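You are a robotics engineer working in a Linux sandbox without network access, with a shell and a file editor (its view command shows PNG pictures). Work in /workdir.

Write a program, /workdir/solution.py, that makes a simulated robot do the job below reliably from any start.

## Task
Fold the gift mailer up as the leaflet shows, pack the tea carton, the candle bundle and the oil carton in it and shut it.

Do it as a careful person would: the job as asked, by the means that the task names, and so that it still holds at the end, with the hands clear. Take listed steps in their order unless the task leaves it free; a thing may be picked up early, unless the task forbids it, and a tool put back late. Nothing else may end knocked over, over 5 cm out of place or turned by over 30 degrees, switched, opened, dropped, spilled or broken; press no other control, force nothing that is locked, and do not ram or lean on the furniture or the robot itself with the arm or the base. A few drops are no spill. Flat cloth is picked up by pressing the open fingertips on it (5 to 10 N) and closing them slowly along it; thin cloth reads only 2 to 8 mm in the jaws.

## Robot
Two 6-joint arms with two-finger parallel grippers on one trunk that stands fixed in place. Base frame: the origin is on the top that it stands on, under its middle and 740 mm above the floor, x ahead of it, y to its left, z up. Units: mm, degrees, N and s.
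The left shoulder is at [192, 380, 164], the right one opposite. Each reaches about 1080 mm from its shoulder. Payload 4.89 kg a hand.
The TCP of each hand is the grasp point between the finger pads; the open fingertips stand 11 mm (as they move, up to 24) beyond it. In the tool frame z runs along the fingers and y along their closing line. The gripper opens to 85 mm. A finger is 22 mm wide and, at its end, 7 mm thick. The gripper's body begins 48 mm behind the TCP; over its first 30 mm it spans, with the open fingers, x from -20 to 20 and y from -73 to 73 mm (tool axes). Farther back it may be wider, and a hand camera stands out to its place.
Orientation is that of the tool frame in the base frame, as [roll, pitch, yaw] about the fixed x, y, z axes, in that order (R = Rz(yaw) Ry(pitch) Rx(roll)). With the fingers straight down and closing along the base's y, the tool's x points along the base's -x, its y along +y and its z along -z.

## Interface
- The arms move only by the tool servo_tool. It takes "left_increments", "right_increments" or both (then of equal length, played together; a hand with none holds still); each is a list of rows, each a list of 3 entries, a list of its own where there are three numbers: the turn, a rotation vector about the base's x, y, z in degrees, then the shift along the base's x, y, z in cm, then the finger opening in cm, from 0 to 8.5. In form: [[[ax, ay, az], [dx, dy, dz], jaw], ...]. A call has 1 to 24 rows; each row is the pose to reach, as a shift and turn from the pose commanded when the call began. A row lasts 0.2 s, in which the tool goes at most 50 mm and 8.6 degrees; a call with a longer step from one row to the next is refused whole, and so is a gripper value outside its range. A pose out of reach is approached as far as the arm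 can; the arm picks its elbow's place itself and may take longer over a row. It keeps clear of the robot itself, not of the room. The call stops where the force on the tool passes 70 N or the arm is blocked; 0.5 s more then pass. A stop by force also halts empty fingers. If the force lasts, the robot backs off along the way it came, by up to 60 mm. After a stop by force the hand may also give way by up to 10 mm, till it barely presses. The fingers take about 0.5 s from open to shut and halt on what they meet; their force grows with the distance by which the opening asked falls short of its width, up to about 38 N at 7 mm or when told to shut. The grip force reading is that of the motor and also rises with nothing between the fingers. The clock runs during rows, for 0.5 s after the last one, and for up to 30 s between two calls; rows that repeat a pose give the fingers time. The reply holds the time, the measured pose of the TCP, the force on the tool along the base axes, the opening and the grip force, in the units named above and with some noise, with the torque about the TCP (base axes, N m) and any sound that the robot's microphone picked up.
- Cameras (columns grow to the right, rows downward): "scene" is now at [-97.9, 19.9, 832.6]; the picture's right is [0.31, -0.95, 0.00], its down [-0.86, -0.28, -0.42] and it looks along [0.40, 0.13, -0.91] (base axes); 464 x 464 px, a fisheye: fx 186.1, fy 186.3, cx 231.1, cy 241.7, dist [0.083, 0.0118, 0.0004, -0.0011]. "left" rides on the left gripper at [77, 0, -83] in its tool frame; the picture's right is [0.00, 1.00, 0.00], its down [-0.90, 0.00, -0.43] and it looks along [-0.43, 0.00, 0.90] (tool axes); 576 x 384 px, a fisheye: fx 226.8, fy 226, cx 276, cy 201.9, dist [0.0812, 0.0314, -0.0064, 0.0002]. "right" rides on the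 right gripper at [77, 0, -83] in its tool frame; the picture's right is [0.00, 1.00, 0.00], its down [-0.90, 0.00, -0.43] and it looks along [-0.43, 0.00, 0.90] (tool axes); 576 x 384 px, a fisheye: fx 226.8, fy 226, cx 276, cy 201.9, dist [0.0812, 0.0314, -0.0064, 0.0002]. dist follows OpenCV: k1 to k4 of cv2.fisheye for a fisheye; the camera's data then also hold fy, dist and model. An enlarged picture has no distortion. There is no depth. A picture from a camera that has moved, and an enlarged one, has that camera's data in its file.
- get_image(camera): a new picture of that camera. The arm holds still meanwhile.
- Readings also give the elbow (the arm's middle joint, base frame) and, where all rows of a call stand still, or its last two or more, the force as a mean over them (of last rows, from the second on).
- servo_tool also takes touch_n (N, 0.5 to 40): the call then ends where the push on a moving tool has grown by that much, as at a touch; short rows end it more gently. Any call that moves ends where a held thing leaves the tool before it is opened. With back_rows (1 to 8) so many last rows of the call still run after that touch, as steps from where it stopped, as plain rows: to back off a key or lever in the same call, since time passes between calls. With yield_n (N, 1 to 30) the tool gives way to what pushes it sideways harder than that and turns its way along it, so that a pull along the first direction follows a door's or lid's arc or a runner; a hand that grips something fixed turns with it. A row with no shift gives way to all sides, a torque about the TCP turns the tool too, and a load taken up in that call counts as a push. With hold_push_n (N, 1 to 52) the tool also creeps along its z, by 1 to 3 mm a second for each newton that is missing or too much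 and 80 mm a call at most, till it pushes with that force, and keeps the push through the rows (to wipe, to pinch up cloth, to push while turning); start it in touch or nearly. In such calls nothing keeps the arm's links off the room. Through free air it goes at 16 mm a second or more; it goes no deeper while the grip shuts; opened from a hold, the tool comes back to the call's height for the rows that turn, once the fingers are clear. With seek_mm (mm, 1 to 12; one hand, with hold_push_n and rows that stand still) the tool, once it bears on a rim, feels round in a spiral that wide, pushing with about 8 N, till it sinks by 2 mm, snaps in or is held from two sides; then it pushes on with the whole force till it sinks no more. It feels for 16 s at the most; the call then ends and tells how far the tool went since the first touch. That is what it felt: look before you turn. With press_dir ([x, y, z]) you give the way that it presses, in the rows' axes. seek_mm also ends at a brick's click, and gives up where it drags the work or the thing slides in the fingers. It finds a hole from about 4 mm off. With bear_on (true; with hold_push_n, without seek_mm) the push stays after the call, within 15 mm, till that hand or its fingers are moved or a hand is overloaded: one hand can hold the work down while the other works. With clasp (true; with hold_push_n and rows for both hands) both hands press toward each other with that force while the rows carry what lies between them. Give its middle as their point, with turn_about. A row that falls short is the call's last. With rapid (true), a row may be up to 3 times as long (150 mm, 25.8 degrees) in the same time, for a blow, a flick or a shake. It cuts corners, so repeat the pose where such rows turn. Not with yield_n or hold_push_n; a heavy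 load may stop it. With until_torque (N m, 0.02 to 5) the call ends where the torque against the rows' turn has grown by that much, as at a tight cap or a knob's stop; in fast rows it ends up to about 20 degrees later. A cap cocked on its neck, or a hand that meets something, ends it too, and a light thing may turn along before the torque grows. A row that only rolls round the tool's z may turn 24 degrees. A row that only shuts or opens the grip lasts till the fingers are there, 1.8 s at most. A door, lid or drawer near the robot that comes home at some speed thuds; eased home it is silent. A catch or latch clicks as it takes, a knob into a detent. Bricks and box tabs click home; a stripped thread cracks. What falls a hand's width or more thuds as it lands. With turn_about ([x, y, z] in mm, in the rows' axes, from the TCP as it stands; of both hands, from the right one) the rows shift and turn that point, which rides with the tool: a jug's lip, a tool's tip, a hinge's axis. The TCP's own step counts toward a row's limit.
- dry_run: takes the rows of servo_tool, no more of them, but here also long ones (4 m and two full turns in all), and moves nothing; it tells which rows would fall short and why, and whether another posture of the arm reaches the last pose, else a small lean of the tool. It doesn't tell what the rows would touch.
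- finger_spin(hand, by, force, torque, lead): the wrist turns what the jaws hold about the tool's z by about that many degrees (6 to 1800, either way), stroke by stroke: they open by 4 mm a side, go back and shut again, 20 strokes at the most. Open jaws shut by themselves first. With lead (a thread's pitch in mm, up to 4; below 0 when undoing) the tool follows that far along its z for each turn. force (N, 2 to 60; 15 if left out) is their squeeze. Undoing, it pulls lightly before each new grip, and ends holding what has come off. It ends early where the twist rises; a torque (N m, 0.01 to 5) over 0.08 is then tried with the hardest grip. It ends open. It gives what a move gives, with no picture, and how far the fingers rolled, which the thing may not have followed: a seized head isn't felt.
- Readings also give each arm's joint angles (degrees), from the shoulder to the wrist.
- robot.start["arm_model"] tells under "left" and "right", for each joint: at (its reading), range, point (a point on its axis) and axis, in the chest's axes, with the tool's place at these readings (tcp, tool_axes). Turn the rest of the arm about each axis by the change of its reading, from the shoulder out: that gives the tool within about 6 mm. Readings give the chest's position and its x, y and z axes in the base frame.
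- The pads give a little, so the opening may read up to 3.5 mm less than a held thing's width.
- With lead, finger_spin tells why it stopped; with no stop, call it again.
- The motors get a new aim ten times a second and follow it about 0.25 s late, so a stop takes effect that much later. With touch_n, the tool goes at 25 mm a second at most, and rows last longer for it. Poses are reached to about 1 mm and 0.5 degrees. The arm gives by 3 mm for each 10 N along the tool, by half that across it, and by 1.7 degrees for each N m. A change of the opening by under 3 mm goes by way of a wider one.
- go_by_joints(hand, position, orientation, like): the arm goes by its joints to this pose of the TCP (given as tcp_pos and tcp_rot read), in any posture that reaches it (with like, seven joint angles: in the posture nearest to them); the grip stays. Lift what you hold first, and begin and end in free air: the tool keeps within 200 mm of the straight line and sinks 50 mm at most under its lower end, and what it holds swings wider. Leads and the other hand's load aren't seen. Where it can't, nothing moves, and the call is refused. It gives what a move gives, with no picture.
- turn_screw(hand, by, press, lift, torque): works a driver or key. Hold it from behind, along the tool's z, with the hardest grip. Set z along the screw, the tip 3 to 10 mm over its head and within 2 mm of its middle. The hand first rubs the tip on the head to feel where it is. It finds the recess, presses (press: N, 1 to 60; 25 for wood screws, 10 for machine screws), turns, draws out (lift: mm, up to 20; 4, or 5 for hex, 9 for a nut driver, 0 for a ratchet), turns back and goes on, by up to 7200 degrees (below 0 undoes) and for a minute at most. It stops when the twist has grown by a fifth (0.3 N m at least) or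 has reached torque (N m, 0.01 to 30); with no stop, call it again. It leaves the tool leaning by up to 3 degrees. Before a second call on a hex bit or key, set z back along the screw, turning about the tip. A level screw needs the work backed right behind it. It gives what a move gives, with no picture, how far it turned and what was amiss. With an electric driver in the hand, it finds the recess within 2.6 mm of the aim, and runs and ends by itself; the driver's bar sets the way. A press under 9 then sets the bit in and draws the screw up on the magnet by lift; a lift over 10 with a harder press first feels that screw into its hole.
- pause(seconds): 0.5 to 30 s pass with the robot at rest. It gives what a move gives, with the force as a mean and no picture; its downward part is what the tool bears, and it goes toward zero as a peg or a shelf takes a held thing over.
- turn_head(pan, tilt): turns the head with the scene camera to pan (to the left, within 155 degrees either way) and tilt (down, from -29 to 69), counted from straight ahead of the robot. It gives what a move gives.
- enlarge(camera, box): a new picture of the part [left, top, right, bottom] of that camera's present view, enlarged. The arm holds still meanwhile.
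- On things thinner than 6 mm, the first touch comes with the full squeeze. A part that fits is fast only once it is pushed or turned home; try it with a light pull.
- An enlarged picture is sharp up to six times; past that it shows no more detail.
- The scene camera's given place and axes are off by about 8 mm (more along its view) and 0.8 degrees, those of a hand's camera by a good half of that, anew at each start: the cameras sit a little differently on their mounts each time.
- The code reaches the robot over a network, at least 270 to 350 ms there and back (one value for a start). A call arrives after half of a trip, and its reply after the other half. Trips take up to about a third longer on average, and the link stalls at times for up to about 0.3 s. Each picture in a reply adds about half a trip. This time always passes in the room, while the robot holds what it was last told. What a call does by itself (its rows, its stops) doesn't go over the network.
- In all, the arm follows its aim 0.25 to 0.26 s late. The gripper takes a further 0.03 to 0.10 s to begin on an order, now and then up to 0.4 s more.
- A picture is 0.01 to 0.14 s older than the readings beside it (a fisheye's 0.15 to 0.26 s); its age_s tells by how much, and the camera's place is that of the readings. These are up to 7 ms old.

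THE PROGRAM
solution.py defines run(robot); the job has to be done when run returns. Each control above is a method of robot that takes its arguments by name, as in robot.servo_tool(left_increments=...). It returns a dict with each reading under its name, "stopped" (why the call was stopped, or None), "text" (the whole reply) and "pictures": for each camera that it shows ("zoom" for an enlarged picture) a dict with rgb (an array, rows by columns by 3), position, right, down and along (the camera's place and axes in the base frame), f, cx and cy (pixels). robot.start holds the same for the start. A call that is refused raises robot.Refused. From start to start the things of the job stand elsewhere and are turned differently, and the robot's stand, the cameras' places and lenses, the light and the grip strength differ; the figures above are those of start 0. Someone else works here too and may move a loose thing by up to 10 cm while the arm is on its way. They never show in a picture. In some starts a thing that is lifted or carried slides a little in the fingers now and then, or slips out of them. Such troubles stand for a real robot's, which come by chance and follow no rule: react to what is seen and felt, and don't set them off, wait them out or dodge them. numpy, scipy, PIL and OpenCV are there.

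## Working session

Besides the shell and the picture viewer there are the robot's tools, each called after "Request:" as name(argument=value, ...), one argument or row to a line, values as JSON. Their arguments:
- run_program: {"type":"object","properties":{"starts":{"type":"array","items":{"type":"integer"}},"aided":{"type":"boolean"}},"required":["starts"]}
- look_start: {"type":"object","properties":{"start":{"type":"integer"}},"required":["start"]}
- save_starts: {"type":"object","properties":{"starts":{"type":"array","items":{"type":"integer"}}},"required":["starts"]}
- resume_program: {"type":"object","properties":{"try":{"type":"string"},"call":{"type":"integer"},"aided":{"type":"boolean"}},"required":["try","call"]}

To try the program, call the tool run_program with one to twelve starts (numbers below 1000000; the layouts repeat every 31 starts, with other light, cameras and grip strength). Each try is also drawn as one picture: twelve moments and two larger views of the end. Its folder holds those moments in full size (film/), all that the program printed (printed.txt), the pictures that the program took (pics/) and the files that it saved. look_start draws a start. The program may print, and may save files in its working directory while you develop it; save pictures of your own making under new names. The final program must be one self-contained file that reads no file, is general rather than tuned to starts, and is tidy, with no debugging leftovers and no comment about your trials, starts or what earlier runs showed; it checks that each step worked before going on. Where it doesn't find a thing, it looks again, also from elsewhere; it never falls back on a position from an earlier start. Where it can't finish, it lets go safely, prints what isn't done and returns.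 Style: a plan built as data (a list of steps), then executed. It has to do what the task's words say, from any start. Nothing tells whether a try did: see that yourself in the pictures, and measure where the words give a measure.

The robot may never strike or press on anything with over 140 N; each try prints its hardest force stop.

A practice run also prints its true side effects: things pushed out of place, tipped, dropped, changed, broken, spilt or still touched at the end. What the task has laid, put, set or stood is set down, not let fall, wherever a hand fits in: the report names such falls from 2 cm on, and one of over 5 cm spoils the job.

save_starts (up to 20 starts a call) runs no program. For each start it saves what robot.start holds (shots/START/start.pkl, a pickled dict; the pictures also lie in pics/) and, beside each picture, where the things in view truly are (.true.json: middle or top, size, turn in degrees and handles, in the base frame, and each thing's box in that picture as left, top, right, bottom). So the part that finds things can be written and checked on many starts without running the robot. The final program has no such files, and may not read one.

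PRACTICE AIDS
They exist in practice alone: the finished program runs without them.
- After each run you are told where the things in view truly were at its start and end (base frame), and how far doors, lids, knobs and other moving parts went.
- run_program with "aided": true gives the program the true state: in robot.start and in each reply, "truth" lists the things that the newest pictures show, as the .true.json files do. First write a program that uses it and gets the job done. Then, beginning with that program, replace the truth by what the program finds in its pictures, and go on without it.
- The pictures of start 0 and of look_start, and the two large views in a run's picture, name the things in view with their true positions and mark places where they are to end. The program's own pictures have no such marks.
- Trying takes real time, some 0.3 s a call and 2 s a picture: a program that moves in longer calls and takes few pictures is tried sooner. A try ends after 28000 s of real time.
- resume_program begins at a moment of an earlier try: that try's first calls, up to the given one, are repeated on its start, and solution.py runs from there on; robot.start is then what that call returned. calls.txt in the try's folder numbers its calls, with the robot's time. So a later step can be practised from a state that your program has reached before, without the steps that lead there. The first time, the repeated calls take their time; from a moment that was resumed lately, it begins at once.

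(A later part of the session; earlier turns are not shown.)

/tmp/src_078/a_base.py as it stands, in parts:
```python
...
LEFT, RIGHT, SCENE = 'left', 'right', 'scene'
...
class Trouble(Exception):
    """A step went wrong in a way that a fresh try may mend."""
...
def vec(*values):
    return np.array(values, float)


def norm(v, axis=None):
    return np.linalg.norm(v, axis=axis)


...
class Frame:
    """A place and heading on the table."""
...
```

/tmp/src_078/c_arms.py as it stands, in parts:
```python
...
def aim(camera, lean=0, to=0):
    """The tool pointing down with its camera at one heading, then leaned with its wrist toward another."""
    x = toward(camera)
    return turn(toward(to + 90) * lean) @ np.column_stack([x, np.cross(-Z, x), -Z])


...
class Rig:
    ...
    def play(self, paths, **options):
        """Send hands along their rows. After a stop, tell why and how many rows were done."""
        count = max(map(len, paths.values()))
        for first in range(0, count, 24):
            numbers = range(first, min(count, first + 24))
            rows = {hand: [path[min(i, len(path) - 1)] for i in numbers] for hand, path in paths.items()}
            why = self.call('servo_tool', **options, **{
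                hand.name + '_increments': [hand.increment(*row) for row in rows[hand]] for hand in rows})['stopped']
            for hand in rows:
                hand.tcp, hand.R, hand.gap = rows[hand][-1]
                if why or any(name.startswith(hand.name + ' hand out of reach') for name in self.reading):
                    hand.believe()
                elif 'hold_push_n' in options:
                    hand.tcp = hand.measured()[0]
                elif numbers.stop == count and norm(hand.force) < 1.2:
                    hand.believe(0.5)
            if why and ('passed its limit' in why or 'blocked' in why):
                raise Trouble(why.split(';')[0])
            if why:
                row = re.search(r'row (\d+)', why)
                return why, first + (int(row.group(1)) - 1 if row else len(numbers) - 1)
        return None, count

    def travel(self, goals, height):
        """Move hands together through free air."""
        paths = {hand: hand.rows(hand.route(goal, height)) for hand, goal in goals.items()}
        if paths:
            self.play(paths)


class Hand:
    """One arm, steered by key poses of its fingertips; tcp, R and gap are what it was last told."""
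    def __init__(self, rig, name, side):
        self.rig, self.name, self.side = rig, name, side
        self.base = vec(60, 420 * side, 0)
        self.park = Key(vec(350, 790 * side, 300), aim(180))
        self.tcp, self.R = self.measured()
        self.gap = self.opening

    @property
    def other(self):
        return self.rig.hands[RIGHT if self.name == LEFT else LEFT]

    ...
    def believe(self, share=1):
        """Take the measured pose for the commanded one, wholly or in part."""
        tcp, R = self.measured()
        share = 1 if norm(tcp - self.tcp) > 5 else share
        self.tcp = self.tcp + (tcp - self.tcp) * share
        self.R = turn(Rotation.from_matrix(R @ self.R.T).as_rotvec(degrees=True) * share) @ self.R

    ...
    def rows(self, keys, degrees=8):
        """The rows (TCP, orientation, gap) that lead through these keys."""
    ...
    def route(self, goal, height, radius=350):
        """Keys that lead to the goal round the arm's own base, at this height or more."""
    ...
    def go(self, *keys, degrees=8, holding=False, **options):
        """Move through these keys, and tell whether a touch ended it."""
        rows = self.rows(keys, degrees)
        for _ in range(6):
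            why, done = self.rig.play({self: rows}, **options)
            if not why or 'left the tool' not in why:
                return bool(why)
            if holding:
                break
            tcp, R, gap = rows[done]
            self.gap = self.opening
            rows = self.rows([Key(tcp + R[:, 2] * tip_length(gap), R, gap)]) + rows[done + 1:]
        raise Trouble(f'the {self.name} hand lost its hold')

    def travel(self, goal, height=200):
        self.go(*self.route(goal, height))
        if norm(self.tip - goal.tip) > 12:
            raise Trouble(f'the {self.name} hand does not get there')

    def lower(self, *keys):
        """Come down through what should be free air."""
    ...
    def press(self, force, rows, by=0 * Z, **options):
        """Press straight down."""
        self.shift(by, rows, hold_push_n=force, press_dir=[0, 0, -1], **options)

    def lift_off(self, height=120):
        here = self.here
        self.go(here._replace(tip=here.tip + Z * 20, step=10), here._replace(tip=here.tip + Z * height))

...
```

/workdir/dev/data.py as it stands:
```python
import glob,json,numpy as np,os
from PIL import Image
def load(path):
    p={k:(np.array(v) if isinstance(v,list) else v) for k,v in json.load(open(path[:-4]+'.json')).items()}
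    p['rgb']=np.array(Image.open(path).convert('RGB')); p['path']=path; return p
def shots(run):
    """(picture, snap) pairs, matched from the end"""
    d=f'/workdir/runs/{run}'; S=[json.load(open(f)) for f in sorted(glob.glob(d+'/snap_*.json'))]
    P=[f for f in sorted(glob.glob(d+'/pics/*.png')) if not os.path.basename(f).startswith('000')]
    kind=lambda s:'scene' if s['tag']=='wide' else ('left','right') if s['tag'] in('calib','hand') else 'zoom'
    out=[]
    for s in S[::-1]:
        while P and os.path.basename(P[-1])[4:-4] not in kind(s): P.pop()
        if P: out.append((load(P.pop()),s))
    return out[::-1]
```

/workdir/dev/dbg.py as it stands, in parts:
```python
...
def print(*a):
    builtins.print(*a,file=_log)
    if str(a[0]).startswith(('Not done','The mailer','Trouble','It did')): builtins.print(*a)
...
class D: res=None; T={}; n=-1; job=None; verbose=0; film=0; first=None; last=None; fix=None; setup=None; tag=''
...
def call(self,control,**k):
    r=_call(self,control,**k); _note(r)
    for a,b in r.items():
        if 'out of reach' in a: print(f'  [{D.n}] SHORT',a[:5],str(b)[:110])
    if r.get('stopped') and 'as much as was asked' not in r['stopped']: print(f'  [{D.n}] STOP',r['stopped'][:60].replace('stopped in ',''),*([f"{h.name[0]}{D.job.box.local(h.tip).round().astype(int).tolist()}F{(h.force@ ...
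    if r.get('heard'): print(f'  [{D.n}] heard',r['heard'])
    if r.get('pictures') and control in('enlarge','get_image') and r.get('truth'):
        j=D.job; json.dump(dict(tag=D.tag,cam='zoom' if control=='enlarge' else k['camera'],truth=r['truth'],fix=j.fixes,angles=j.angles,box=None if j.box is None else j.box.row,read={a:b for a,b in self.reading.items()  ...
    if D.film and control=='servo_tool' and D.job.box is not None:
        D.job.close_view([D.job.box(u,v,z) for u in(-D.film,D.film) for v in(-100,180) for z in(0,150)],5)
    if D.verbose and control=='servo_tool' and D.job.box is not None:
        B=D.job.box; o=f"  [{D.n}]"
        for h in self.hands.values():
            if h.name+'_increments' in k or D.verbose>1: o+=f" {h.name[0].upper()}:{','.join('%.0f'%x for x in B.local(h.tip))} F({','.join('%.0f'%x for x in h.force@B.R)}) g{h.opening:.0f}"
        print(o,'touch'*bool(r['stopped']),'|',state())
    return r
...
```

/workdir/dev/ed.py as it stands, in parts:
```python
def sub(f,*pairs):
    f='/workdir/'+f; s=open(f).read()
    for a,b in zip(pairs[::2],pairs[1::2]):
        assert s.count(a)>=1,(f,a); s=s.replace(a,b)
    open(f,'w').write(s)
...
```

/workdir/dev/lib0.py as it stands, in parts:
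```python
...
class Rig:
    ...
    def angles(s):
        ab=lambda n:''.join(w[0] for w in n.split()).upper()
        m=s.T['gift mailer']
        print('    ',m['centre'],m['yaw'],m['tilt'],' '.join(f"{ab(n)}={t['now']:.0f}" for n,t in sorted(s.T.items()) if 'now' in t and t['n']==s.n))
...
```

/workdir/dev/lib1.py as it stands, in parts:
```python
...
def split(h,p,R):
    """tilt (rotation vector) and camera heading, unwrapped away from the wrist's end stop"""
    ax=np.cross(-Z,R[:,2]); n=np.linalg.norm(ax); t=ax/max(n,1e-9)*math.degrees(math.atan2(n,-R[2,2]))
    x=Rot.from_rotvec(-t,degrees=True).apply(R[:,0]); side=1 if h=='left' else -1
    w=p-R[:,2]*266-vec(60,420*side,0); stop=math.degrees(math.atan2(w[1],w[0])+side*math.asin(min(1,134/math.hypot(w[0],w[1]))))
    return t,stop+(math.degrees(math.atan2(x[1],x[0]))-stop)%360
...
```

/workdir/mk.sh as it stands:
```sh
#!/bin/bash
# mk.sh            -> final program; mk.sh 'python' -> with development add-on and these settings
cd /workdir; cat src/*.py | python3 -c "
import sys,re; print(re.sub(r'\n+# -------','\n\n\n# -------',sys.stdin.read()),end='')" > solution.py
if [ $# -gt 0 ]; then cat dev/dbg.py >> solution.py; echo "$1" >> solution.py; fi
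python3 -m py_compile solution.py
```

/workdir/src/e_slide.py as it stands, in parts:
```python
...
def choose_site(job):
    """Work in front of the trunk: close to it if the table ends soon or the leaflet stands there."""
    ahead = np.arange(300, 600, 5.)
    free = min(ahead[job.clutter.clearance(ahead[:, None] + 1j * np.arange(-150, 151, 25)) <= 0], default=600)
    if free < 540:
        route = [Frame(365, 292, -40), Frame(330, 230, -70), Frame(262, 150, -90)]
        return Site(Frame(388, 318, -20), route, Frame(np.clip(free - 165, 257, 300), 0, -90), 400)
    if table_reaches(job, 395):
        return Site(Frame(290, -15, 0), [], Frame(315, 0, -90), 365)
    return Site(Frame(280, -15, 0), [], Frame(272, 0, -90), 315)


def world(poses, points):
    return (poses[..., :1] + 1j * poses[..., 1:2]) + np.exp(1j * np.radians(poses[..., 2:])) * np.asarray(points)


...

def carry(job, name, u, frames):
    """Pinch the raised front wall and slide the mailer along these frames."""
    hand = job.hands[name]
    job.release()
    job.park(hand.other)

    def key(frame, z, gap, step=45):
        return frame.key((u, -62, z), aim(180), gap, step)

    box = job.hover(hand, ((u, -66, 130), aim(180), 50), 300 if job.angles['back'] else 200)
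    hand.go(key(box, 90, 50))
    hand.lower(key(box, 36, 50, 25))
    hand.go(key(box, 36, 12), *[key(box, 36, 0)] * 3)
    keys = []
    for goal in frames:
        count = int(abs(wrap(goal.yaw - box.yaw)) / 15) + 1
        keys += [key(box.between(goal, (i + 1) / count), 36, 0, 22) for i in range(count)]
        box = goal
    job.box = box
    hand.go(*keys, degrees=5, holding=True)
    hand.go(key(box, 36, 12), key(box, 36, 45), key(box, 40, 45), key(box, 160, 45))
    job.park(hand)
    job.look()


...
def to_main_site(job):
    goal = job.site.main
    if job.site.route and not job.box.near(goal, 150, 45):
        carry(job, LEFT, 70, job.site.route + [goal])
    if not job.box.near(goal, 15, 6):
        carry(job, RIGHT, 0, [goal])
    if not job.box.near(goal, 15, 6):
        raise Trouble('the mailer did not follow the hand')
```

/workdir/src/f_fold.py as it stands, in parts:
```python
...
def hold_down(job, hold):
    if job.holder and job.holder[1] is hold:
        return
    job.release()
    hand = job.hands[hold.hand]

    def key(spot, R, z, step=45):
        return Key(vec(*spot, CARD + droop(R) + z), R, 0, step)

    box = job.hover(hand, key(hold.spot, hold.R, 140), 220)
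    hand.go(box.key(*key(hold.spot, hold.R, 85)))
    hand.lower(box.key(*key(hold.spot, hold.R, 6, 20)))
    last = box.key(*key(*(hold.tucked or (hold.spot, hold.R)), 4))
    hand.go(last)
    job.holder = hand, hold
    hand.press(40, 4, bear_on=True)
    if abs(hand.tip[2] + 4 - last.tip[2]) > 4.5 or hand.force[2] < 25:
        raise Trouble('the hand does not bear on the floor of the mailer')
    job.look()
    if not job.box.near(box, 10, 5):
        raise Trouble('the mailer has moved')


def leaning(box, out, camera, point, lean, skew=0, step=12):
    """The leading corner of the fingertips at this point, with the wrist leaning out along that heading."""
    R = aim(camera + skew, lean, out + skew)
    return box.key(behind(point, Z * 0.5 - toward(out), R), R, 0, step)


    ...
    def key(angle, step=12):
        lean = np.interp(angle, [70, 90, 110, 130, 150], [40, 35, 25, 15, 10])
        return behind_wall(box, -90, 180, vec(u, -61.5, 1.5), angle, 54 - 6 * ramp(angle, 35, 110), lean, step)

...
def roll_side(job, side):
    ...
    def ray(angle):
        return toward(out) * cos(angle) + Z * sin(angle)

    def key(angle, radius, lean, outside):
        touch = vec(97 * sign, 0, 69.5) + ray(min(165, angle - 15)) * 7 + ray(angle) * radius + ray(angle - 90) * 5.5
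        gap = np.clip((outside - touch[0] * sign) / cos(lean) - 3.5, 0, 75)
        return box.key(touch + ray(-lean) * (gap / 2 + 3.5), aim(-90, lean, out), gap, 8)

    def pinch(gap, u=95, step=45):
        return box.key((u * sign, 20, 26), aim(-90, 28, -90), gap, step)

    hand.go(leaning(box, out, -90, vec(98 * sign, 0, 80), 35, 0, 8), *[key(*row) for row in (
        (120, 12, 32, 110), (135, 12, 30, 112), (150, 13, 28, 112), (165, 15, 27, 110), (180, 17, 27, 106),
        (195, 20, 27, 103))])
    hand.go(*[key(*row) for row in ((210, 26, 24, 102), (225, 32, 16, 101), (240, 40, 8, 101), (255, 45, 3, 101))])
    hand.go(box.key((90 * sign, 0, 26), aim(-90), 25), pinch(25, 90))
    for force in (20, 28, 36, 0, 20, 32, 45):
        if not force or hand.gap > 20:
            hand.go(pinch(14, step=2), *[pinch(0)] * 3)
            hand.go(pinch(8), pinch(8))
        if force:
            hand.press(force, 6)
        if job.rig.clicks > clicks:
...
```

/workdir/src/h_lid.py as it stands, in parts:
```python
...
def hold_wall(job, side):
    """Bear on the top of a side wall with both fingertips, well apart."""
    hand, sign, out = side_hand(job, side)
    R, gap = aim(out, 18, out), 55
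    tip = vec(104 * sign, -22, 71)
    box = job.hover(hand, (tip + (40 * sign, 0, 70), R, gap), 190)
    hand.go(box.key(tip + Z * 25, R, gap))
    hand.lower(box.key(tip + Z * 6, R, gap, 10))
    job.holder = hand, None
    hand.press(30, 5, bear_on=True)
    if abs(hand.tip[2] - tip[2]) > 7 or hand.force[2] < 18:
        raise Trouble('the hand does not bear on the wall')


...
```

Request:
resume_program(
  try="084_start45",
  call=205,
  aided=true,
)

```text
start 45: the program ran to its end; ended at 602 s after 36 calls; force stops 0; side effects: none; picture: runs/085_start45/film.png
truly, at the start (base frame, mm): gift mailer middle [270.0, 313.0, 2.0], turned 80.0 degrees; tea carton middle [234.0, 675.0, 18.0], turned -97.0 degrees; gift mailer inside top [266.0, 313.0, 3.0], turned 80.0 degrees; candle bundle middle [76.0, 700.0, 18.0], turned -102.0 degrees; oil carton middle [155.0, 688.0, 20.0], turned -97.0 degrees; order board middle [150.0, 689.0, 4.0], turned -99.0 degrees; gift mailer left front ear middle [342.0, 176.0, 2.0], turned to -0.0 degrees (shut 90.0, open 0.0); gift mailer left inner wall middle [235.0, 109.0, 2.0], turned to 0.0 degrees (shut 90.0, open 0.0); gift mailer left wall top middle [242.0, 145.0, 2.0], turned to 0.0 degrees (shut 90.0, open 0.0); gift mailer left outer wall middle [248.0, 182.0, 2.0], turned to 0.0 degrees (shut 90.0, open 0.0); gift mailer front wall middle [364.0, 297.0, 2.0], turned to 0.0 degrees (shut 90.0, open 0.0); gift mailer right inner wall middle [305.0, 516.0, 2.0], turned to 0.0 degrees (shut 90.0, open 0.0); gift mailer right lid wing middle [102.0, 456.0, 2.0], turned to 0.0 degrees (shut 90.0, open 0.0)
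truly, at the end (base frame, mm): gift mailer middle [317.0, -1.0, 2.0], turned -90.0 degrees; tea carton middle [234.0, 675.0, 18.0], turned -97.0 degrees; gift mailer inside top [321.0, -1.0, 3.0], turned -90.0 degrees; candle bundle middle [76.0, 700.0, 18.0], turned -102.0 degrees; oil carton middle [155.0, 688.0, 20.0], turned -97.0 degrees; order board middle [150.0, 689.0, 4.0], turned -99.0 degrees
truly, parts that move: gift mailer left front ear turns from 90 (shut) to 0 (open) degrees: -0 at the start, -27.9 to 151.8 on the way, 89.5 at the end; gift mailer left inner wall turns from 90 (shut) to 0 (open) degrees: 0 at the start, 0 to 108.5 on the way, 99.1 at the end; gift mailer left wall top turns from 90 (shut) to 0 (open) degrees: 0 at the start, -0.8 to 99 on the way, 80.2 at the end; gift mailer left outer wall turns from 90 (shut) to 0 (open) degrees: 0 at the start, 0 to 90.3 on the way, 89.7 at the end; gift mailer front wall turns from 90 (shut) to 0 (open) degrees: 0 at the start, 0 to 147.1 on the way, 87 at the end; gift mailer right inner wall turns from 90 (shut) to 0 (open) degrees: 0 at the start, 0 to 0.1 on the way, -0 at the end; gift mailer right lid wing turns from 90 (shut) to 0 (open) degrees: 0 at the start, -0.2 to 0.1 on the way, -0.2 at the end; gift mailer right wall top turns from 90 (shut) to 0 (open) degrees: 0 at the start, -0.1 to 0 on the way, -0.1 at the end
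The mailer is folded, packed and shut.
```

```bash
cd /workdir; cut -c1-150 runs/085*/log.txt | sed 's/  */ /g'
```

```text
[1] t=535 ok resume 
 [3] L:-129,75,113 F(-1,1,-2) g0 R:32,-2,6 F(3,-3,40) g0 | 317,-1,y-90 B92 F81 LBE88 LFE89 LI26 LG13 LO40 L-15 RBE70 RFE89
 [5] L:-84,-84,136 F(-0,-1,0) g0 R:32,-2,6 F(3,-3,39) g0 | 317,-1,y-90 L-28
 [7] L:-63,-100,53 F(-1,0,1) g0 R:32,-2,6 F(2,-3,38) g0 | 317,-1,y-90 
 [9] L:-60,-71,50 F(-1,-8,1) g0 R:31,-1,6 F(2,-3,38) g0 | 317,-1,y-90 F92
 [11] L:-229,1,168 F(1,1,-1) g0 R:31,-1,6 F(2,-3,37) g0 | 317,-1,y-90 F87
 [13] L:-105,-0,51 F(-1,1,0) g0 R:31,-1,6 F(2,-3,39) g0 | 317,-1,y-90 LO90
 [15] L:-88,-0,63 F(0,1,4) g35 R:31,-1,6 F(2,-3,39) g0 | 317,-1,y-90 LI56 LT45
 [17] L:-87,-0,28 F(0,-0,2) g24 R:31,-1,6 F(1,-3,38) g0 | 317,-1,y-90 LI61 LT99
 [19] L:-88,19,27 F(5,-2,4) g26 R:31,-1,6 F(1,-2,39) g0 | 317,-1,y-90 LI65
 [21] L:-96,19,28 F(-4,0,9) g9 R:31,-1,6 F(0,-2,38) g0 | 317,0,y-90 B90 LI108 LT72
 [23] L:-96,20,24 F(-3,-0,0) g10 R:31,-1,6 F(1,-1,38) g0 | 317,0,y-90 LI102 LT78
 [24] heard click, click
 [25] L:-96,21,16 F(-6,0,11) g10 R:31,-1,6 F(1,-2,38) g0 | 317,0,y-90 
 [27] L:-93,20,101 F(-1,0,-0) g30 R:31,-1,6 F(2,-1,38) g0 | 317,0,y-90 LI99
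 [29] L:-231,1,187 F(0,1,1) g0 R:31,-1,6 F(2,-2,38) g0 | 317,0,y-90 
 [30] look1 err [0.2, -0.3, 0.0] [90, 82, 97] | 317,0,y-90 
[30] t=585 ok roll the left wall in and lock its tabs 
The mailer is folded, packed and shut.
 [32] L:-792,31,300 F(-0,0,-0) g0 R:31,-1,6 F(0,-2,38) g0 | 317,0,y-90 
 [34] L:-792,31,300 F(-1,-0,-0) g0 R:44,-4,178 F(-0,0,0) g0 | 317,-1,y-90 T12
 [36] L:-792,31,300 F(0,1,0) g0 R:791,35,297 F(-1,1,1) g0 | 317,-1,y-90 
```

```bash
cd /workdir; cat > /tmp/fail.py <<'E'
_go=Hand.go
D.failed=False
def go(self,*keys,**k):
    if not D.failed and len(keys)==4 and keys[0].step==2:
        D.failed=True; _go(self,keys[0]); self.believe(); self.other.believe(); raise Trouble('forced')
    if D.failed and len(keys)>3 and keys[1].step==8:
        for i in range(0,len(keys),2): r=_go(self,*keys[i:i+2],**k)
        return r
    return _go(self,*keys,**k)
Hand.go=go
E
python3 dev/rs.py "D.verbose=2; D.film=150; TRIES=2
$(cat /tmp/fail.py)" "084_start45:205:roll the left:roll the left:RIGHT_HOLD"
```

```text
(no output)
```

Request:
resume_program(
  try="084_start45",
  call=205,
  aided=true,
)

```text
start 45: the program ran to its end; ended at 687 s after 86 calls; force stops 1, the hardest at 80 N; side effects: none; picture: runs/086_start45/film.png
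truly, at the start (base frame, mm): gift mailer middle [270.0, 313.0, 2.0], turned 80.0 degrees; tea carton middle [234.0, 675.0, 18.0], turned -97.0 degrees; gift mailer inside top [266.0, 313.0, 3.0], turned 80.0 degrees; candle bundle middle [76.0, 700.0, 18.0], turned -102.0 degrees; oil carton middle [155.0, 688.0, 20.0], turned -97.0 degrees; order board middle [150.0, 689.0, 4.0], turned -99.0 degrees; gift mailer left front ear middle [342.0, 176.0, 2.0], turned to -0.0 degrees (shut 90.0, open 0.0); gift mailer left inner wall middle [235.0, 109.0, 2.0], turned to 0.0 degrees (shut 90.0, open 0.0); gift mailer left wall top middle [242.0, 145.0, 2.0], turned to 0.0 degrees (shut 90.0, open 0.0); gift mailer left outer wall middle [248.0, 182.0, 2.0], turned to 0.0 degrees (shut 90.0, open 0.0); gift mailer front wall middle [364.0, 297.0, 2.0], turned to 0.0 degrees (shut 90.0, open 0.0); gift mailer right inner wall middle [305.0, 516.0, 2.0], turned to 0.0 degrees (shut 90.0, open 0.0); gift mailer right lid wing middle [102.0, 456.0, 2.0], turned to 0.0 degrees (shut 90.0, open 0.0)
truly, at the end (base frame, mm): gift mailer middle [318.0, -1.0, 2.0], turned -90.0 degrees; tea carton middle [234.0, 675.0, 18.0], turned -97.0 degrees; gift mailer inside top [322.0, -1.0, 3.0], turned -90.0 degrees; candle bundle middle [76.0, 700.0, 18.0], turned -102.0 degrees; oil carton middle [155.0, 688.0, 20.0], turned -97.0 degrees; order board middle [150.0, 689.0, 4.0], turned -99.0 degrees
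truly, parts that move: gift mailer left front ear turns from 90 (shut) to 0 (open) degrees: -0 at the start, -0 to 147.1 on the way, 89.6 at the end; gift mailer left inner wall turns from 90 (shut) to 0 (open) degrees: 0 at the start, 0 to 89.3 on the way, 50 at the end; gift mailer left wall top turns from 90 (shut) to 0 (open) degrees: 0 at the start, 0 to 98.9 on the way, 56.3 at the end; gift mailer left outer wall turns from 90 (shut) to 0 (open) degrees: 0 at the start, 0 to 90.4 on the way, 58 at the end; gift mailer front wall turns from 90 (shut) to 0 (open) degrees: 0 at the start, 0 to 92.2 on the way, 87.3 at the end; gift mailer right inner wall turns from 90 (shut) to 0 (open) degrees: 0 at the start, 0 to 0 on the way, 0 at the end; gift mailer right lid wing turns from 90 (shut) to 0 (open) degrees: 0 at the start, -0.2 to 0 on the way, -0.2 at the end; gift mailer right front ear turns from 90 (shut) to 0 (open) degrees: 89.1 at the start, 88.9 to 89.1 on the way, 88.9 at the end
Trouble while trying to roll the left wall in and lock its tabs: forced.
Trouble while trying to roll the left wall in and lock its tabs: stopped in row 3 (left hand): the force on the tool passed its limit at 80 N (the readings are from after the stop).
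Not done: roll the left wall in and lock its tabs.
```

```bash
cd /workdir; cut -c1-150 runs/086*/log.txt | sed 's/  */ /g' | tail -n +8; ls runs/086*/pics/*.png | sed 's/.*\///' | tr '\n' ' '
```

```text
 [15] L:-88,-1,63 F(0,0,3) g35 R:31,-1,6 F(1,-2,39) g0 | 317,-1,y-90 LI55 LT46
 [16] STOP row 8 (left hand): the held thing left the tool; 
 [17] L:-87,-0,28 F(1,-0,0) g24 R:31,-1,6 F(1,-2,38) g0 touch | 317,-1,y-90 LI61 LT99
 [19] L:-88,1,29 F(2,-1,0) g24 R:31,-1,6 F(2,-2,38) g0 | 317,-1,y-90 
 [21] L:-89,19,28 F(5,-2,3) g26 R:31,-1,6 F(1,-2,39) g0 | 318,-1,y-90 LI65
 [23] L:-92,20,29 F(10,-1,6) g19 R:30,-1,6 F(-0,-2,38) g0 | 318,0,y-90 LI89 LT80
Trouble while trying to roll the left wall in and lock its tabs: forced.
 [25] L:-95,21,26 F(0,1,-0) g29 R:30,-1,6 F(-1,-1,38) g0 | 318,0,y-90 
 [27] L:-95,-3,191 F(-0,0,1) g29 R:30,-1,6 F(-0,-2,40) g0 | 318,0,y-90 LI49
 [29] L:-755,44,298 F(0,-0,-0) g0 R:30,-1,6 F(1,-3,41) g0 | 318,0,y-90 
 [31] L:-793,33,298 F(0,-0,1) g0 R:30,-1,6 F(-0,-3,42) g0 | 318,0,y-90 
 [33] L:-793,33,298 F(0,-1,-0) g0 R:44,-3,178 F(-0,1,-0) g0 | 317,-2,y-90 B90 T13
 [35] L:-793,33,298 F(0,0,0) g0 R:789,31,298 F(-1,0,1) g0 | 317,-2,y-90 
 [36] look1 err [-0.6, 0.5, -0.3] [50, 90, 34] | 317,-2,y-90 
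 [38] L:-794,30,298 F(1,0,-1) g0 R:31,1,142 F(-0,-1,0) g0 | 317,-2,y-90 
 [41] L:-794,30,298 F(1,-0,-1) g0 R:30,-1,92 F(-0,1,0) g0 | 317,-2,y-90 
 [43] L:-794,30,298 F(-0,0,0) g0 R:32,-1,12 F(-0,0,-0) g0 | 317,-2,y-90 
 [45] L:-794,30,298 F(1,0,0) g0 R:29,-1,10 F(-1,0,0) g0 | 317,-2,y-90 
 [47] L:-794,30,298 F(-0,-0,-0) g0 R:29,-0,6 F(3,-7,36) g0 | 317,-1,y-90 
 [50] look3 err [-0.6, -0.5, -0.2] [] | 317,-1,y-90 
 [52] L:-232,-1,188 F(-0,0,0) g0 R:29,-0,6 F(3,-5,39) g0 | 317,-1,y-90 
 [54] L:-128,79,112 F(-2,2,-0) g0 R:29,0,6 F(3,-5,39) g0 | 317,-1,y-90 LG10 LO50 LT56 L-15
 [56] L:-81,-82,134 F(0,1,-1) g0 R:29,0,6 F(4,-4,38) g0 | 317,-1,y-90 L-27
 [58] L:-57,-96,52 F(-1,1,0) g0 R:29,0,6 F(2,-4,40) g0 | 317,-1,y-90 
 [60] L:-61,-69,50 F(-1,-10,2) g0 R:29,0,6 F(4,-4,39) g0 | 318,-1,y-90 F92
 [62] L:-231,2,172 F(0,-0,1) g0 R:29,0,6 F(2,-3,39) g0 | 318,-1,y-90 F87
 [64] L:-105,2,52 F(-3,-1,-1) g0 R:29,1,6 F(3,-2,38) g0 | 318,-1,y-90 LG1 LO90
 [66] L:-102,0,82 F(-0,-0,0) g15 R:29,1,6 F(3,-3,38) g0 | 318,-1,y-90 LO51
 [68] L:-98,1,78 F(-1,-1,0) g29 R:29,1,6 F(2,-3,38) g0 | 318,-1,y-90 LI53 LO46 LT62
 [70] L:-96,1,73 F(-12,-4,18) g34 R:29,1,6 F(3,-3,38) g0 | 318,-1,y-90 LBE114 LFE108 LI42 LT77
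 [72] L:-91,1,65 F(-6,0,10) g36 R:29,1,6 F(3,-3,38) g0 | 318,-1,y-90 LBE134 LFE130 LI47 LO56 LT70
 [74] L:-85,1,65 F(-6,-9,51) g40 R:29,1,6 F(3,-3,37) g0 | 318,-1,y-90 LBE152 LFE147 LI83 LO61 LT35
 [75] STOP row 3 (left hand): the force on the tool passed i l[-81, 2, 68]F[-1, 1, 11] r[30, 1, 6]F[0, 0, 1]
 [76] L:-81,2,68 F(-1,1,11) g29 R:30,1,6 F(0,-0,1) g0 touch | 318,-1,y-90 LBE118 LFE115 LI68 LT50
Trouble while trying to roll the left wall in and lock its tabs: stopped in row 3 (left hand): the force on the tool passed its limit at 80 N (the rea
 [78] L:-82,1,64 F(-5,2,6) g42 R:30,1,6 F(1,-1,5) g0 | 318,-1,y-90 LBE112 LFE110 LI61 LO58 LT56
 [80] L:-90,0,186 F(0,1,-1) g39 R:30,1,6 F(-0,0,5) g0 | 318,-1,y-90 LBE90 LFE90 LI50
 [82] L:-790,31,294 F(-0,0,-0) g0 R:30,1,6 F(0,0,5) g0 | 318,-1,y-90 
 [84] L:-790,31,294 F(0,-0,1) g0 R:43,-0,192 F(-0,0,-1) g0 | 318,-1,y-90 
 [86] L:-790,30,294 F(-1,-1,-1) g0 R:788,38,297 F(-0,1,0) g0 | 318,-1,y-90 
[86] t=686 FAILED roll the left wall in and lock its tabs 
Not done: roll the left wall in and lock its tabs.
250_zoom.png 251_scene.png 253_zoom.png 255_zoom.png 257_zoom.png 259_zoom.png 261_zoom.png 263_zoom.png 266_zoom.png 268_zoom.png 270_zoom.png 272_zoom.png 274_zoom.png 276_zoom.png 278_zoom.png 280_zoom.png 282_zoom.png 284_zoom.png 287_zoom.png 288_zoom.png 290_zoom.png 291_zoom.png 293_zoom.png 295_zoom.png 297_zoom.png 299_zoom.png 300_zoom.png 301_zoom.png 302_zoom.png 304_zoom.png 307_zoom.png 309_zoom.png 311_zoom.png 313_zoom.png 315_zoom.png 317_zoom.png 319_zoom.png 321_zoom.png 323_zoom.png 325_zoom.png 327_zoom.png 329_zoom.png 332_zoom.png 334_zoom.png 336_zoom.png 338_zoom.png 340_zoom.png 
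```

```bash
cd /workdir; grep push runs/078_start53/log.txt runs/074_start53/log.txt | cut -c6-; grep -E "look| ok " runs/084_start53/log.txt | head -12 | cut -c1-110; ls runs/084_start53/pics/*.png | sed 's/.*\///' | sed -n 14,40p | tr '\n' ' '; ls runs/084_start53/film; python3 - <<'E'
import json,glob
last={}
for f in sorted(glob.glob('/workdir/runs/084_start53/snap_*.json')):
    s=json.load(open(f))
    for t in s['truth']:
        if 'mailer' not in t['name']:
            k=(t['centre'],t['yaw'])
            if last.get(t['name'])!=k and int(f[-8:-5])<340: print(f[-8:],t['name'],k)
            last[t['name']]=k
E
```

```text
078_start53/log.txt:  [39] push right (137+171j) 147 320.0 from [36.0, -174.0, -80.0]
078_start53/log.txt:  [57] push left (-60+311j) -90 64.0 from [52.0, -79.0, -23.0]
078_start53/log.txt:  [69] push right (205-56j) 90 256.0 from [42.0, -128.0, -18.0]
078_start53/log.txt:  [87] push left (146+200j) 180 32.0 from [66.0, -33.0, 22.0]
078_start53/log.txt:  [99] push right (-152-92j) 0 192.0 from [57.0, -38.0, 27.0]
078_start53/log.txt:  [115] push left (205+56j) 270 64.0 from [140.0, 49.0, 58.0]
074_start53/log.txt:  [39] push right (137+171j) 147 320.0 from [36.0, -174.0, -80.0]
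074_start53/log.txt:  [57] push left (-60+311j) -90 64.0 from [53.0, -79.0, -23.0]
074_start53/log.txt:  [69] push right (205-56j) 90 256.0 from [44.0, -128.0, -17.0]
074_start53/log.txt:  [87] push left (146+200j) 180 32.0 from [64.0, -34.0, 23.0]
074_start53/log.txt:  [99] push right (-152-92j) 0 192.0 from [54.0, -40.0, 28.0]
074_start53/log.txt:  [117] push left (205+56j) 270 96.0 from [131.0, 39.0, 56.0]
[28] t=46 ok set the camera right [[3.7, 3.52, 5.25, 0.12, 0.56, -0.58], [-0.6, -4.3, 2.0, 0.1, -0.0, 0.0], [1
  [32] look4 err [-0.6, 1.1, -0.5] [] | 36,-175,y-80 
[39] t=67 ok find the mailer and the goods [257.   0. -90.]
  [87] look3 err [0.2, 0.4, 0.1] [] | 63,-36,y22 
  [157] look1 err [-0.8, 0.6, 0.4] [83, -10, -10] | 149,9,y40 F87 LFE-13 RFE-13
[157] t=346 ok raise the front wall 
  [172] look3 err [-2.4, -0.6, -0.1] [] | 389,318,y-20 
  [179] look3 err [-1.6, -0.5, -0.0] [] | 389,318,y-20 F79
  [191] look1 err [-1.2, -0.7, -0.0] [31, 18, 17] | 389,319,y-20 B31 L18 T19
[191] t=432 ok swing the lid up 
  [203] look1 err [-2.3, -0.7, -0.0] [86, -30, 6, -42, -42] | 389,318,y-20 B89 LBE-42 L-32 RBE-42 T14
[203] t=471 ok raise the back wall 
024_left.png 025_zoom.png 029_zoom.png 030_zoom.png 034_scene.png 036_scene.png 037_zoom.png 039_zoom.png 041_right.png 044_right.png 048_scene.png 072_zoom.png 087_zoom.png 107_zoom.png 108_zoom.png 109_zoom.png 123_zoom.png 142_zoom.png 157_zoom.png 160_zoom.png 166_zoom.png 190_zoom.png 194_zoom.png 202_zoom.png 205_zoom.png 206_zoom.png 207_zoom.png 00_0s.png
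01_37s.png
02_73s.png
03_113s.png
04_171s.png
05_282s.png
06_394s.png
07_617s.png
08_727s.png
09_850s.png
10_1049s.png
11_1165s.png
004.json tea carton ([418.0, -441.0, 18.0], -87.0)
004.json candle bundle ([258.0, -443.0, 18.0], -92.0)
004.json oil carton ([338.0, -442.0, 20.0], -87.0)
007.json order board ([333.0, -442.0, 4.0], -89.0)
214.json tea carton ([407.0, -558.0, 18.0], -112.0)
214.json candle bundle ([261.0, -492.0, 18.0], -117.0)
214.json oil carton ([334.0, -525.0, 20.0], -112.0)
214.json order board ([329.0, -524.0, 4.0], -114.0)
```

```bash
cd /workdir; python3 - <<'E'
from PIL import Image
d='/workdir/runs/084_start53/'
fs=['film/02_73s.png','film/03_113s.png','film/04_171s.png','film/05_282s.png','film/06_394s.png','pics/072_zoom.png','pics/087_zoom.png','pics/108_zoom.png']
ims=[Image.open(d+f).convert('RGB') for f in fs]; print([i.size for i in ims])
o=Image.new('RGB',(1600,800))
for k,i in enumerate(ims): i.thumbnail((400,400)); o.paste(i,(k%4*400,k//4*400))
o.save('/tmp/s.png')
E
```

```text
[(640, 400), (640, 400), (640, 400), (640, 400), (640, 400), (464, 464), (464, 464), (464, 464)]
```

View /tmp/s.png

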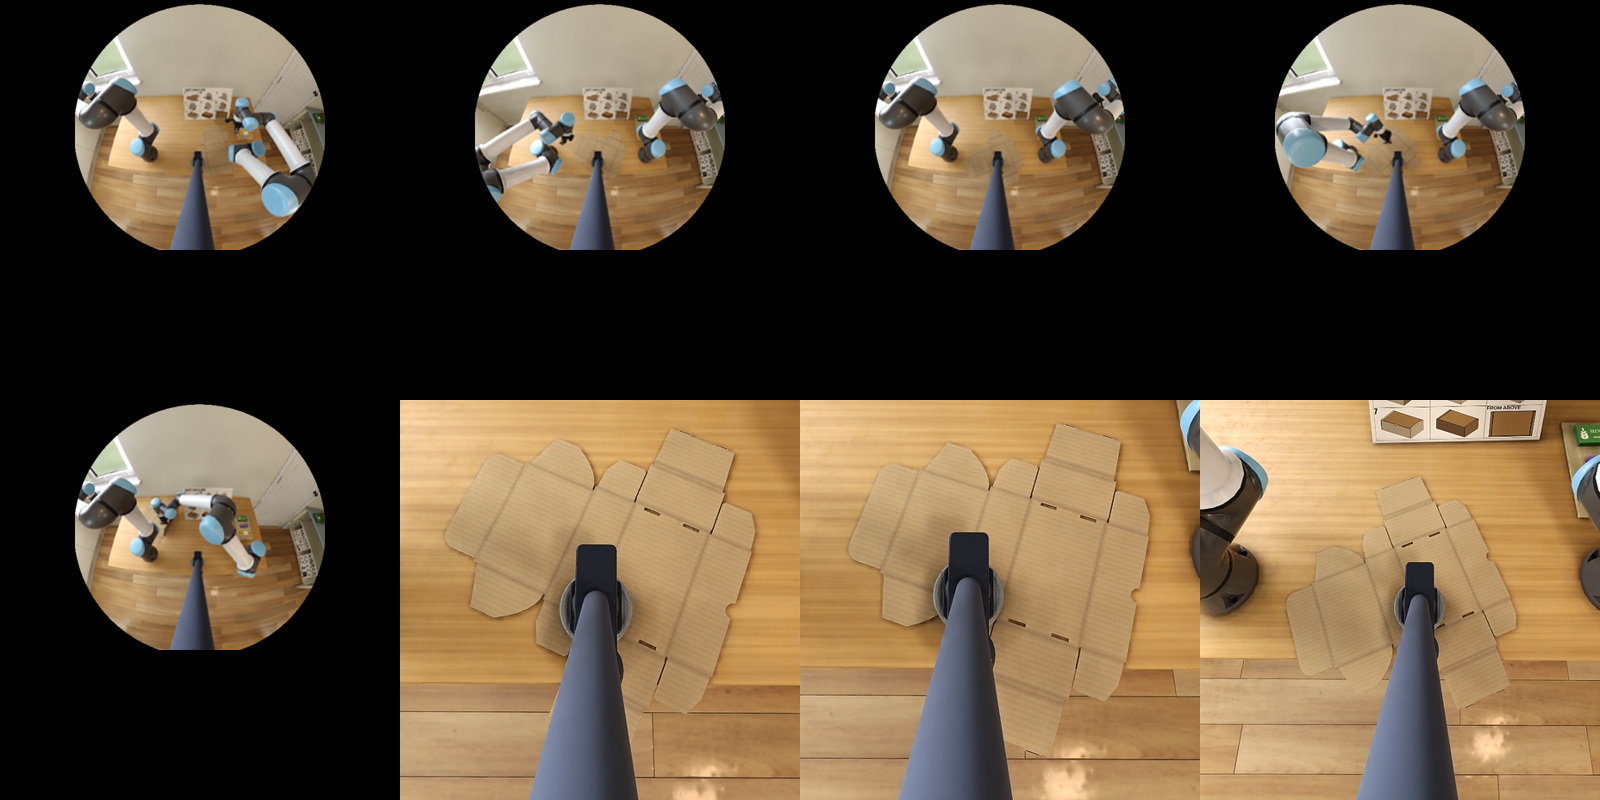

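```bash
cd /workdir; python3 - <<'E'
from PIL import Image
d='/workdir/runs/084_start53/'
fs=['film/04_171s.png','film/05_282s.png','film/06_394s.png','film/07_617s.png']
o=Image.new('RGB',(1600,400))
for k,f in enumerate(fs): o.paste(Image.open(d+f).convert('RGB').crop((320,130,450,260)).resize((400,400),Image.LANCZOS),(k*400,0))
o.save('/tmp/s.png')
E
sed -n '155,173p;202,215p' runs/084_start53/calls.txt | sed 's/servo_tool/s/' | tr '\n' ';'; python3 - <<'E'
import json,glob
for f in sorted(glob.glob('/workdir/runs/084_start53/snap_*.json')):
    s=json.load(open(f)); n=int(f[-8:-5])
    if 36<n<230: print(n,[t['name'][:3] for t in s['truth'] if 'gift mailer' not in t['name']],end='; ')
E
```

```text
155 343.8 s s;156 345.7 s s;157 346.1 s enlarge;158 352.7 s s;159 354.1 s s;160 354.6 s enlarge;161 355.9 s s;162 358.9 s s;163 361.2 s s;164 366.4 s s;165 368.8 s s;166 373.9 s s;167 374.3 s enlarge;168 381.0 s s;169 384.5 s s;170 384.9 s enlarge;171 385.6 s enlarge;172 388.2 s enlarge;173 389.8 s s;202 471.4 s s;203 471.8 s enlarge;204 477.5 s s;205 477.8 s enlarge;206 480.0 s s;207 483.1 s s;208 485.5 s s;209 491.2 s s;210 492.2 s s;211 494.7 s s;212 500.5 s s;213 502.3 s s;214 502.7 s enlarge;215 508.8 s s;39 ['tea', 'can', 'oil']; 57 ['tea', 'can', 'oil']; 69 ['tea', 'can', 'oil']; 85 ['tea', 'can', 'oil']; 86 ['tea', 'can', 'oil']; 87 ['tea', 'can', 'oil']; 99 ['tea', 'can', 'oil']; 115 ['tea', 'can', 'oil']; 128 ['tea', 'can', 'oil']; 131 ['tea', 'can', 'oil']; 136 ['tea', 'can', 'oil']; 157 ['tea', 'can', 'oil']; 160 ['tea', 'can', 'oil', 'mai']; 167 ['tea', 'can', 'oil']; 170 ['tea', 'can', 'oil']; 171 ['tea', 'can', 'oil']; 172 ['tea', 'can', 'oil']; 177 ['tea', 'can', 'oil']; 178 ['tea', 'can', 'oil']; 179 ['tea', 'can', 'oil']; 191 ['tea', 'can', 'oil']; 203 ['tea',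 'can', 'oil']; 205 ['tea', 'can', 'oil']; 214 ['tea', 'can', 'oil', 'ord']; 217 ['tea', 'can', 'oil']; 222 ['tea', 'can', 'oil']; 
```

View /tmp/s.png

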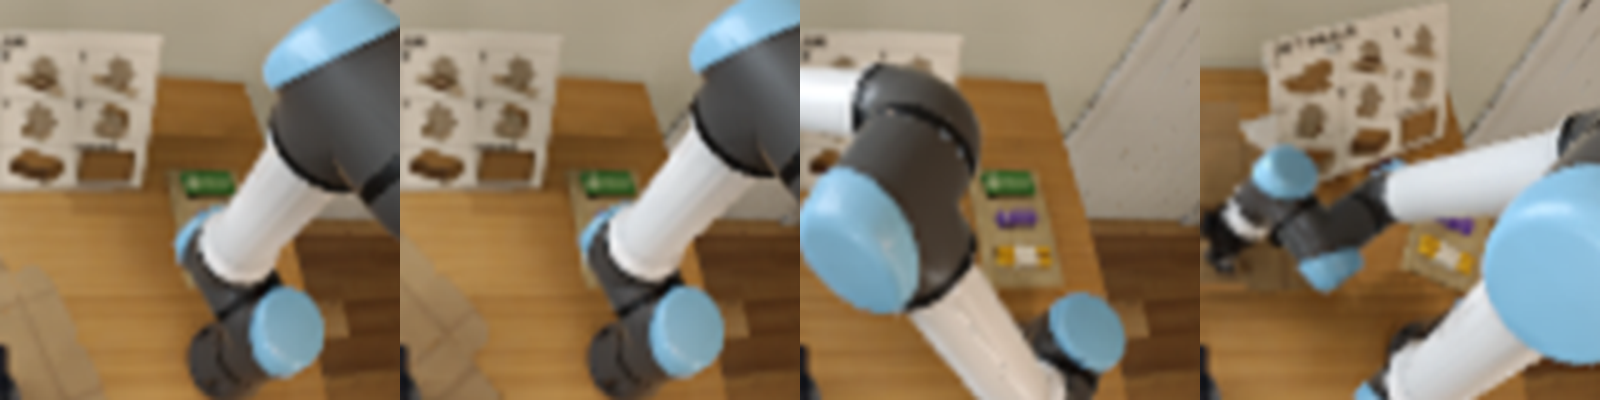

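```bash
cd /workdir; cat > /tmp/route.py <<'E'
import sys; sys.path.insert(0,'/workdir/dev')
from vt import *
from scipy.optimize import differential_evolution
flap=np.array([u*s+1j*v for s in(-1,1) for u,v in [(242,v) for v in(-56,-28,0,28,56)]+[(u,v*t) for u,v in((200,56),(166,63),(130,63)) for t in(-1,1)]+[(152,-78),(137,112)]])
def leaf(p,L):
    y0,y1,x0=L; dx=x0-p.real; dy=p.imag-y1
    return np.where((dx>0)&(dy>0),np.hypot(dx,dy),np.maximum(dx,dy)).min(-1)
def poses(R): return np.vstack([np.linspace(a,b,15) for a,b in zip(R,R[1:])])
def room(R,L=(-295,125,403),u=70):
    P=poses(np.array(R,float)); w=world(P,flap)
    return leaf(w,L).min(), abs(w-60-420j).min()-95, abs(world(P,[u-62j])-60-420j).min()-250
old=[(388,318,-20),(365,292,-40),(330,230,-70),(262,150,-90),(257,0,-90)]
for L in((-295,125,403),(-413,7,461),(-415,5,442)): print('old',np.round(room(old,L)))
for u in(70,110,125):
    f=lambda x:-min(room([old[0],*x.reshape(3,3),old[-1]],u=u))
    r=differential_evolution(f,[(250,420),(150,430),(-100,-20)]*3,seed=0,maxiter=150,popsize=12,tol=1e-3,polish=False); print(u,r.x.round().reshape(3,3).tolist(),np.round(room([old[0],*r.x.reshape(3,3),old[-1]],u=u)))
for R in ([(365,385,-50),(300,355,-75),(257,280,-90)],[(360,390,-50),(290,360,-78),(257,290,-90)]): print(R,np.round(room([old[0],*R,old[-1]],u=125)))
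E
python3 /tmp/route.py; grep -h "truly" /dev/null; python3 - <<'E'
import json
for n in (6,22,24):
    for c in ('scene','left','right'):
        for t in json.load(open(f'/workdir/shots/{n}/pics/000_{c}.true.json'))['things']:
            if 'leaflet' in t['name']: print(n,c,t['centre'],t.get('size'),t['yaw'])
E
```

```text
old [-83. -10. 112.]
old [  8. -10. 112.]
old [ -1. -10. 112.]
70 [[417.0, 376.0, -21.0], [385.0, 385.0, -99.0], [276.0, 267.0, -87.0]] [ 8.  7. 10.]
110 [[419.0, 334.0, -23.0], [373.0, 419.0, -84.0], [278.0, 315.0, -90.0]] [11.  7. 13.]
125 [[416.0, 369.0, -23.0], [335.0, 403.0, -85.0], [289.0, 298.0, -98.0]] [20.  7. 17.]
[(365, 385, -50), (300, 355, -75), (257, 280, -90)] [  1. -12.  41.]
[(360, 390, -50), (290, 360, -78), (257, 290, -90)] [ 13. -14.  26.]
6 scene [562.0, -203.0, 133.0] [420.0, 193.0, 265.0] -87.0
6 left [562.0, -203.0, 133.0] [420.0, 193.0, 265.0] -87.0
6 right [562.0, -203.0, 133.0] [420.0, 193.0, 265.0] -87.0
22 scene [500.0, -85.0, 133.0] [420.0, 193.0, 265.0] -88.0
22 left [500.0, -85.0, 133.0] [420.0, 193.0, 265.0] -88.0
22 right [500.0, -85.0, 133.0] [420.0, 193.0, 265.0] -88.0
24 scene [549.0, -205.0, 133.0] [420.0, 193.0, 265.0] -82.0
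24 left [549.0, -205.0, 133.0] [420.0, 193.0, 265.0] -82.0
24 right [549.0, -205.0, 133.0] [420.0, 193.0, 265.0] -82.0
```

```bash
cd /workdir; cat >> /tmp/route.py <<'E'
E
sed -i '/^for u in(70/,/differential_evolution(f/d; /^for R in/d' /tmp/route.py; cat >> /tmp/route.py <<'E'
for R in ([(415,370,-30),(390,402,-85),(322,395,-90),(295,290,-90)],[(420,375,-28),(385,402,-88),(322,395,-92),(290,280,-90)]): print(R,np.round(room([old[0],*R,old[-1]],u=135)),np.round(room([*R,old[-1]],u=135)),np.round(room([*R,(300,0,-90)],(-413,7,461),u=135)))
E
python3 /tmp/route.py; cat > /tmp/e.py <<'E'
import sys; sys.path.insert(0,'/workdir/dev')
from ed import *
sub('src/e_slide.py','''route = [Frame(365, 292, -40), Frame(330, 230, -70), Frame(262, 150, -90)]''','''route = [Frame(420, 375, -28), Frame(385, 402, -88), Frame(322, 395, -92), Frame(290, 280, -90)]''',
'''def carry(job, name, u, frames):
    """Pinch the raised front wall and slide the mailer along these frames."""
    hand = job.hands[name]
''','''def carry(job, name, u, frames, lean=0):
    """Pinch the raised front wall and slide the mailer along these frames."""
    hand, R = job.hands[name], aim(180, lean)
''','frame.key((u, -62, z), aim(180), gap, step)','frame.key((u, -62, z), R, gap, step)','((u, -66, 130), aim(180), 50)','((u, -66, 130), R, 50)',
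'''        carry(job, LEFT, 70, job.site.route + [goal])''','''        carry(job, LEFT, 70, [frame for frame in job.site.route if frame.yaw < job.box.yaw + 8] + [goal], 14)''')
sub('src/c_arms.py','''            if why and ('passed its limit' in why or 'blocked' in why):
                raise Trouble(why.split(';')[0])
''','''            if why and ('passed its limit' in why or 'blocked' in why) and not self.jolted(why, rows):
                raise Trouble(why.split(';')[0])
''','''    def travel(self, goals, height):''','''    def jolted(self, why, moving):
        """The hand whose overload caused this stop, if all it did was to bear on the work."""
        return next((hand for hand in self.hands.values()
                     if hand.load and hand not in moving and f'({hand.name} hand)' in why), None)

    def travel(self, goals, height):''',
'''                hand.tcp, hand.R, hand.gap = rows[hand][-1]
''','''                (hand.tcp, hand.R, hand.gap), hand.load = rows[hand][-1], 0
''',
'''        self.gap = self.opening

    @property
    def other''','''        self.gap, self.load = self.opening, 0

    @property
    def other''',
'''        rows = self.rows(keys, degrees)
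        for _ in range(6):
            why, done = self.rig.play({self: rows}, **options)
            if not why or 'left the tool' not in why:
                return bool(why)
            if holding:
                break
''','''        rows, jolts = self.rows(keys, degrees), 0
        for _ in range(6):
            why, done = self.rig.play({self: rows}, **options)
            if why and self.rig.jolted(why, [self]):
                if jolts:
                    raise Trouble('the work is jammed')
                jolts += 1
                self.other.believe()
                self.other.bear(self.other.load)
            elif not why or 'left the tool' not in why:
                return bool(why)
            elif holding:
                break
''',
'''        self.go(*self.route(goal, height))
        if norm(self.tip - goal.tip) > 12:''','''        self.go(*self.route(goal, height))
        if norm(self.tip - goal.tip) > 8:
            self.believe()
            self.go(goal)
        if norm(self.tip - goal.tip) > 12:''',
'''    def lift_off(self''','''    def bear(self, force):
        """Press down, and keep that push while the other hand works."""
        self.press(force, 5, bear_on=True)
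        self.load = force

    def lift_off(self''')
sub('src/f_fold.py','hand.press(40, 4, bear_on=True)','hand.bear(40)',
'''    hand.go(leaning(box, out, -90, vec(98 * sign, 0, 80), 35, 0, 8), *[key(*row) for row in (
        (120, 12, 32, 110), (135, 12, 30, 112), (150, 13, 28, 112), (165, 15, 27, 110), (180, 17, 27, 106),
        (195, 20, 27, 103))])
''','''    if job.angles[side + ' top'] > 10:
        # The inner wall is bent over already, so the outer finger must stay low.
        hand.go(*[box.key(vec(106 * sign, 0, 64) - ray(-48) * gap / 2, aim(-90, 48, out), gap, 6) for gap in (0, 45)])
    else:
        hand.go(leaning(box, out, -90, vec(98 * sign, 0, 80), 35, 0, 8), *[key(*row) for row in (
            (120, 12, 32, 110), (135, 12, 30, 112), (150, 13, 28, 112), (165, 15, 27, 110))])
    hand.go(key(180, 17, 27, 106), key(195, 20, 27, 103))
''')
sub('src/h_lid.py','hand.press(30, 5, bear_on=True)','hand.bear(30)')
E
python3 /tmp/e.py; for s in 22 6 24; do Q=12 python3 mock.py $s 2>&1 | grep -v "elbow [0-9]$\|^push" | cut -c1-170; done;  Q=12 python3 mock.py 22 2>&1 | grep carry; python3 dev/rs.py "D.verbose=2; TRIES=2
$(cat /tmp/fail.py)" "084_start45:205:roll the left:roll the left:RIGHT_HOLD"
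```

```text
old [-83. -10. 112.]
old [  8. -10. 112.]
old [ -1. -10. 112.]
[(415, 370, -30), (390, 402, -85), (322, 395, -90), (295, 290, -90)] [1. 6. 6.] [ 1. 25.  6.] [49. 25.  6.]
[(420, 375, -28), (385, 402, -88), (322, 395, -92), (290, 280, -90)] [3. 7. 1.] [ 3. 27.  1.] [49. 27.  1.]
   !! 139 fold_ear: right.palm-leaflet 1
   !! 140 fold_ear: right elbow 2, right.palm-leaflet 9
The mailer is folded, packed and shut.
t 960
The mailer is folded, packed and shut.
t 899
The mailer is folded, packed and shut.
t 935
```

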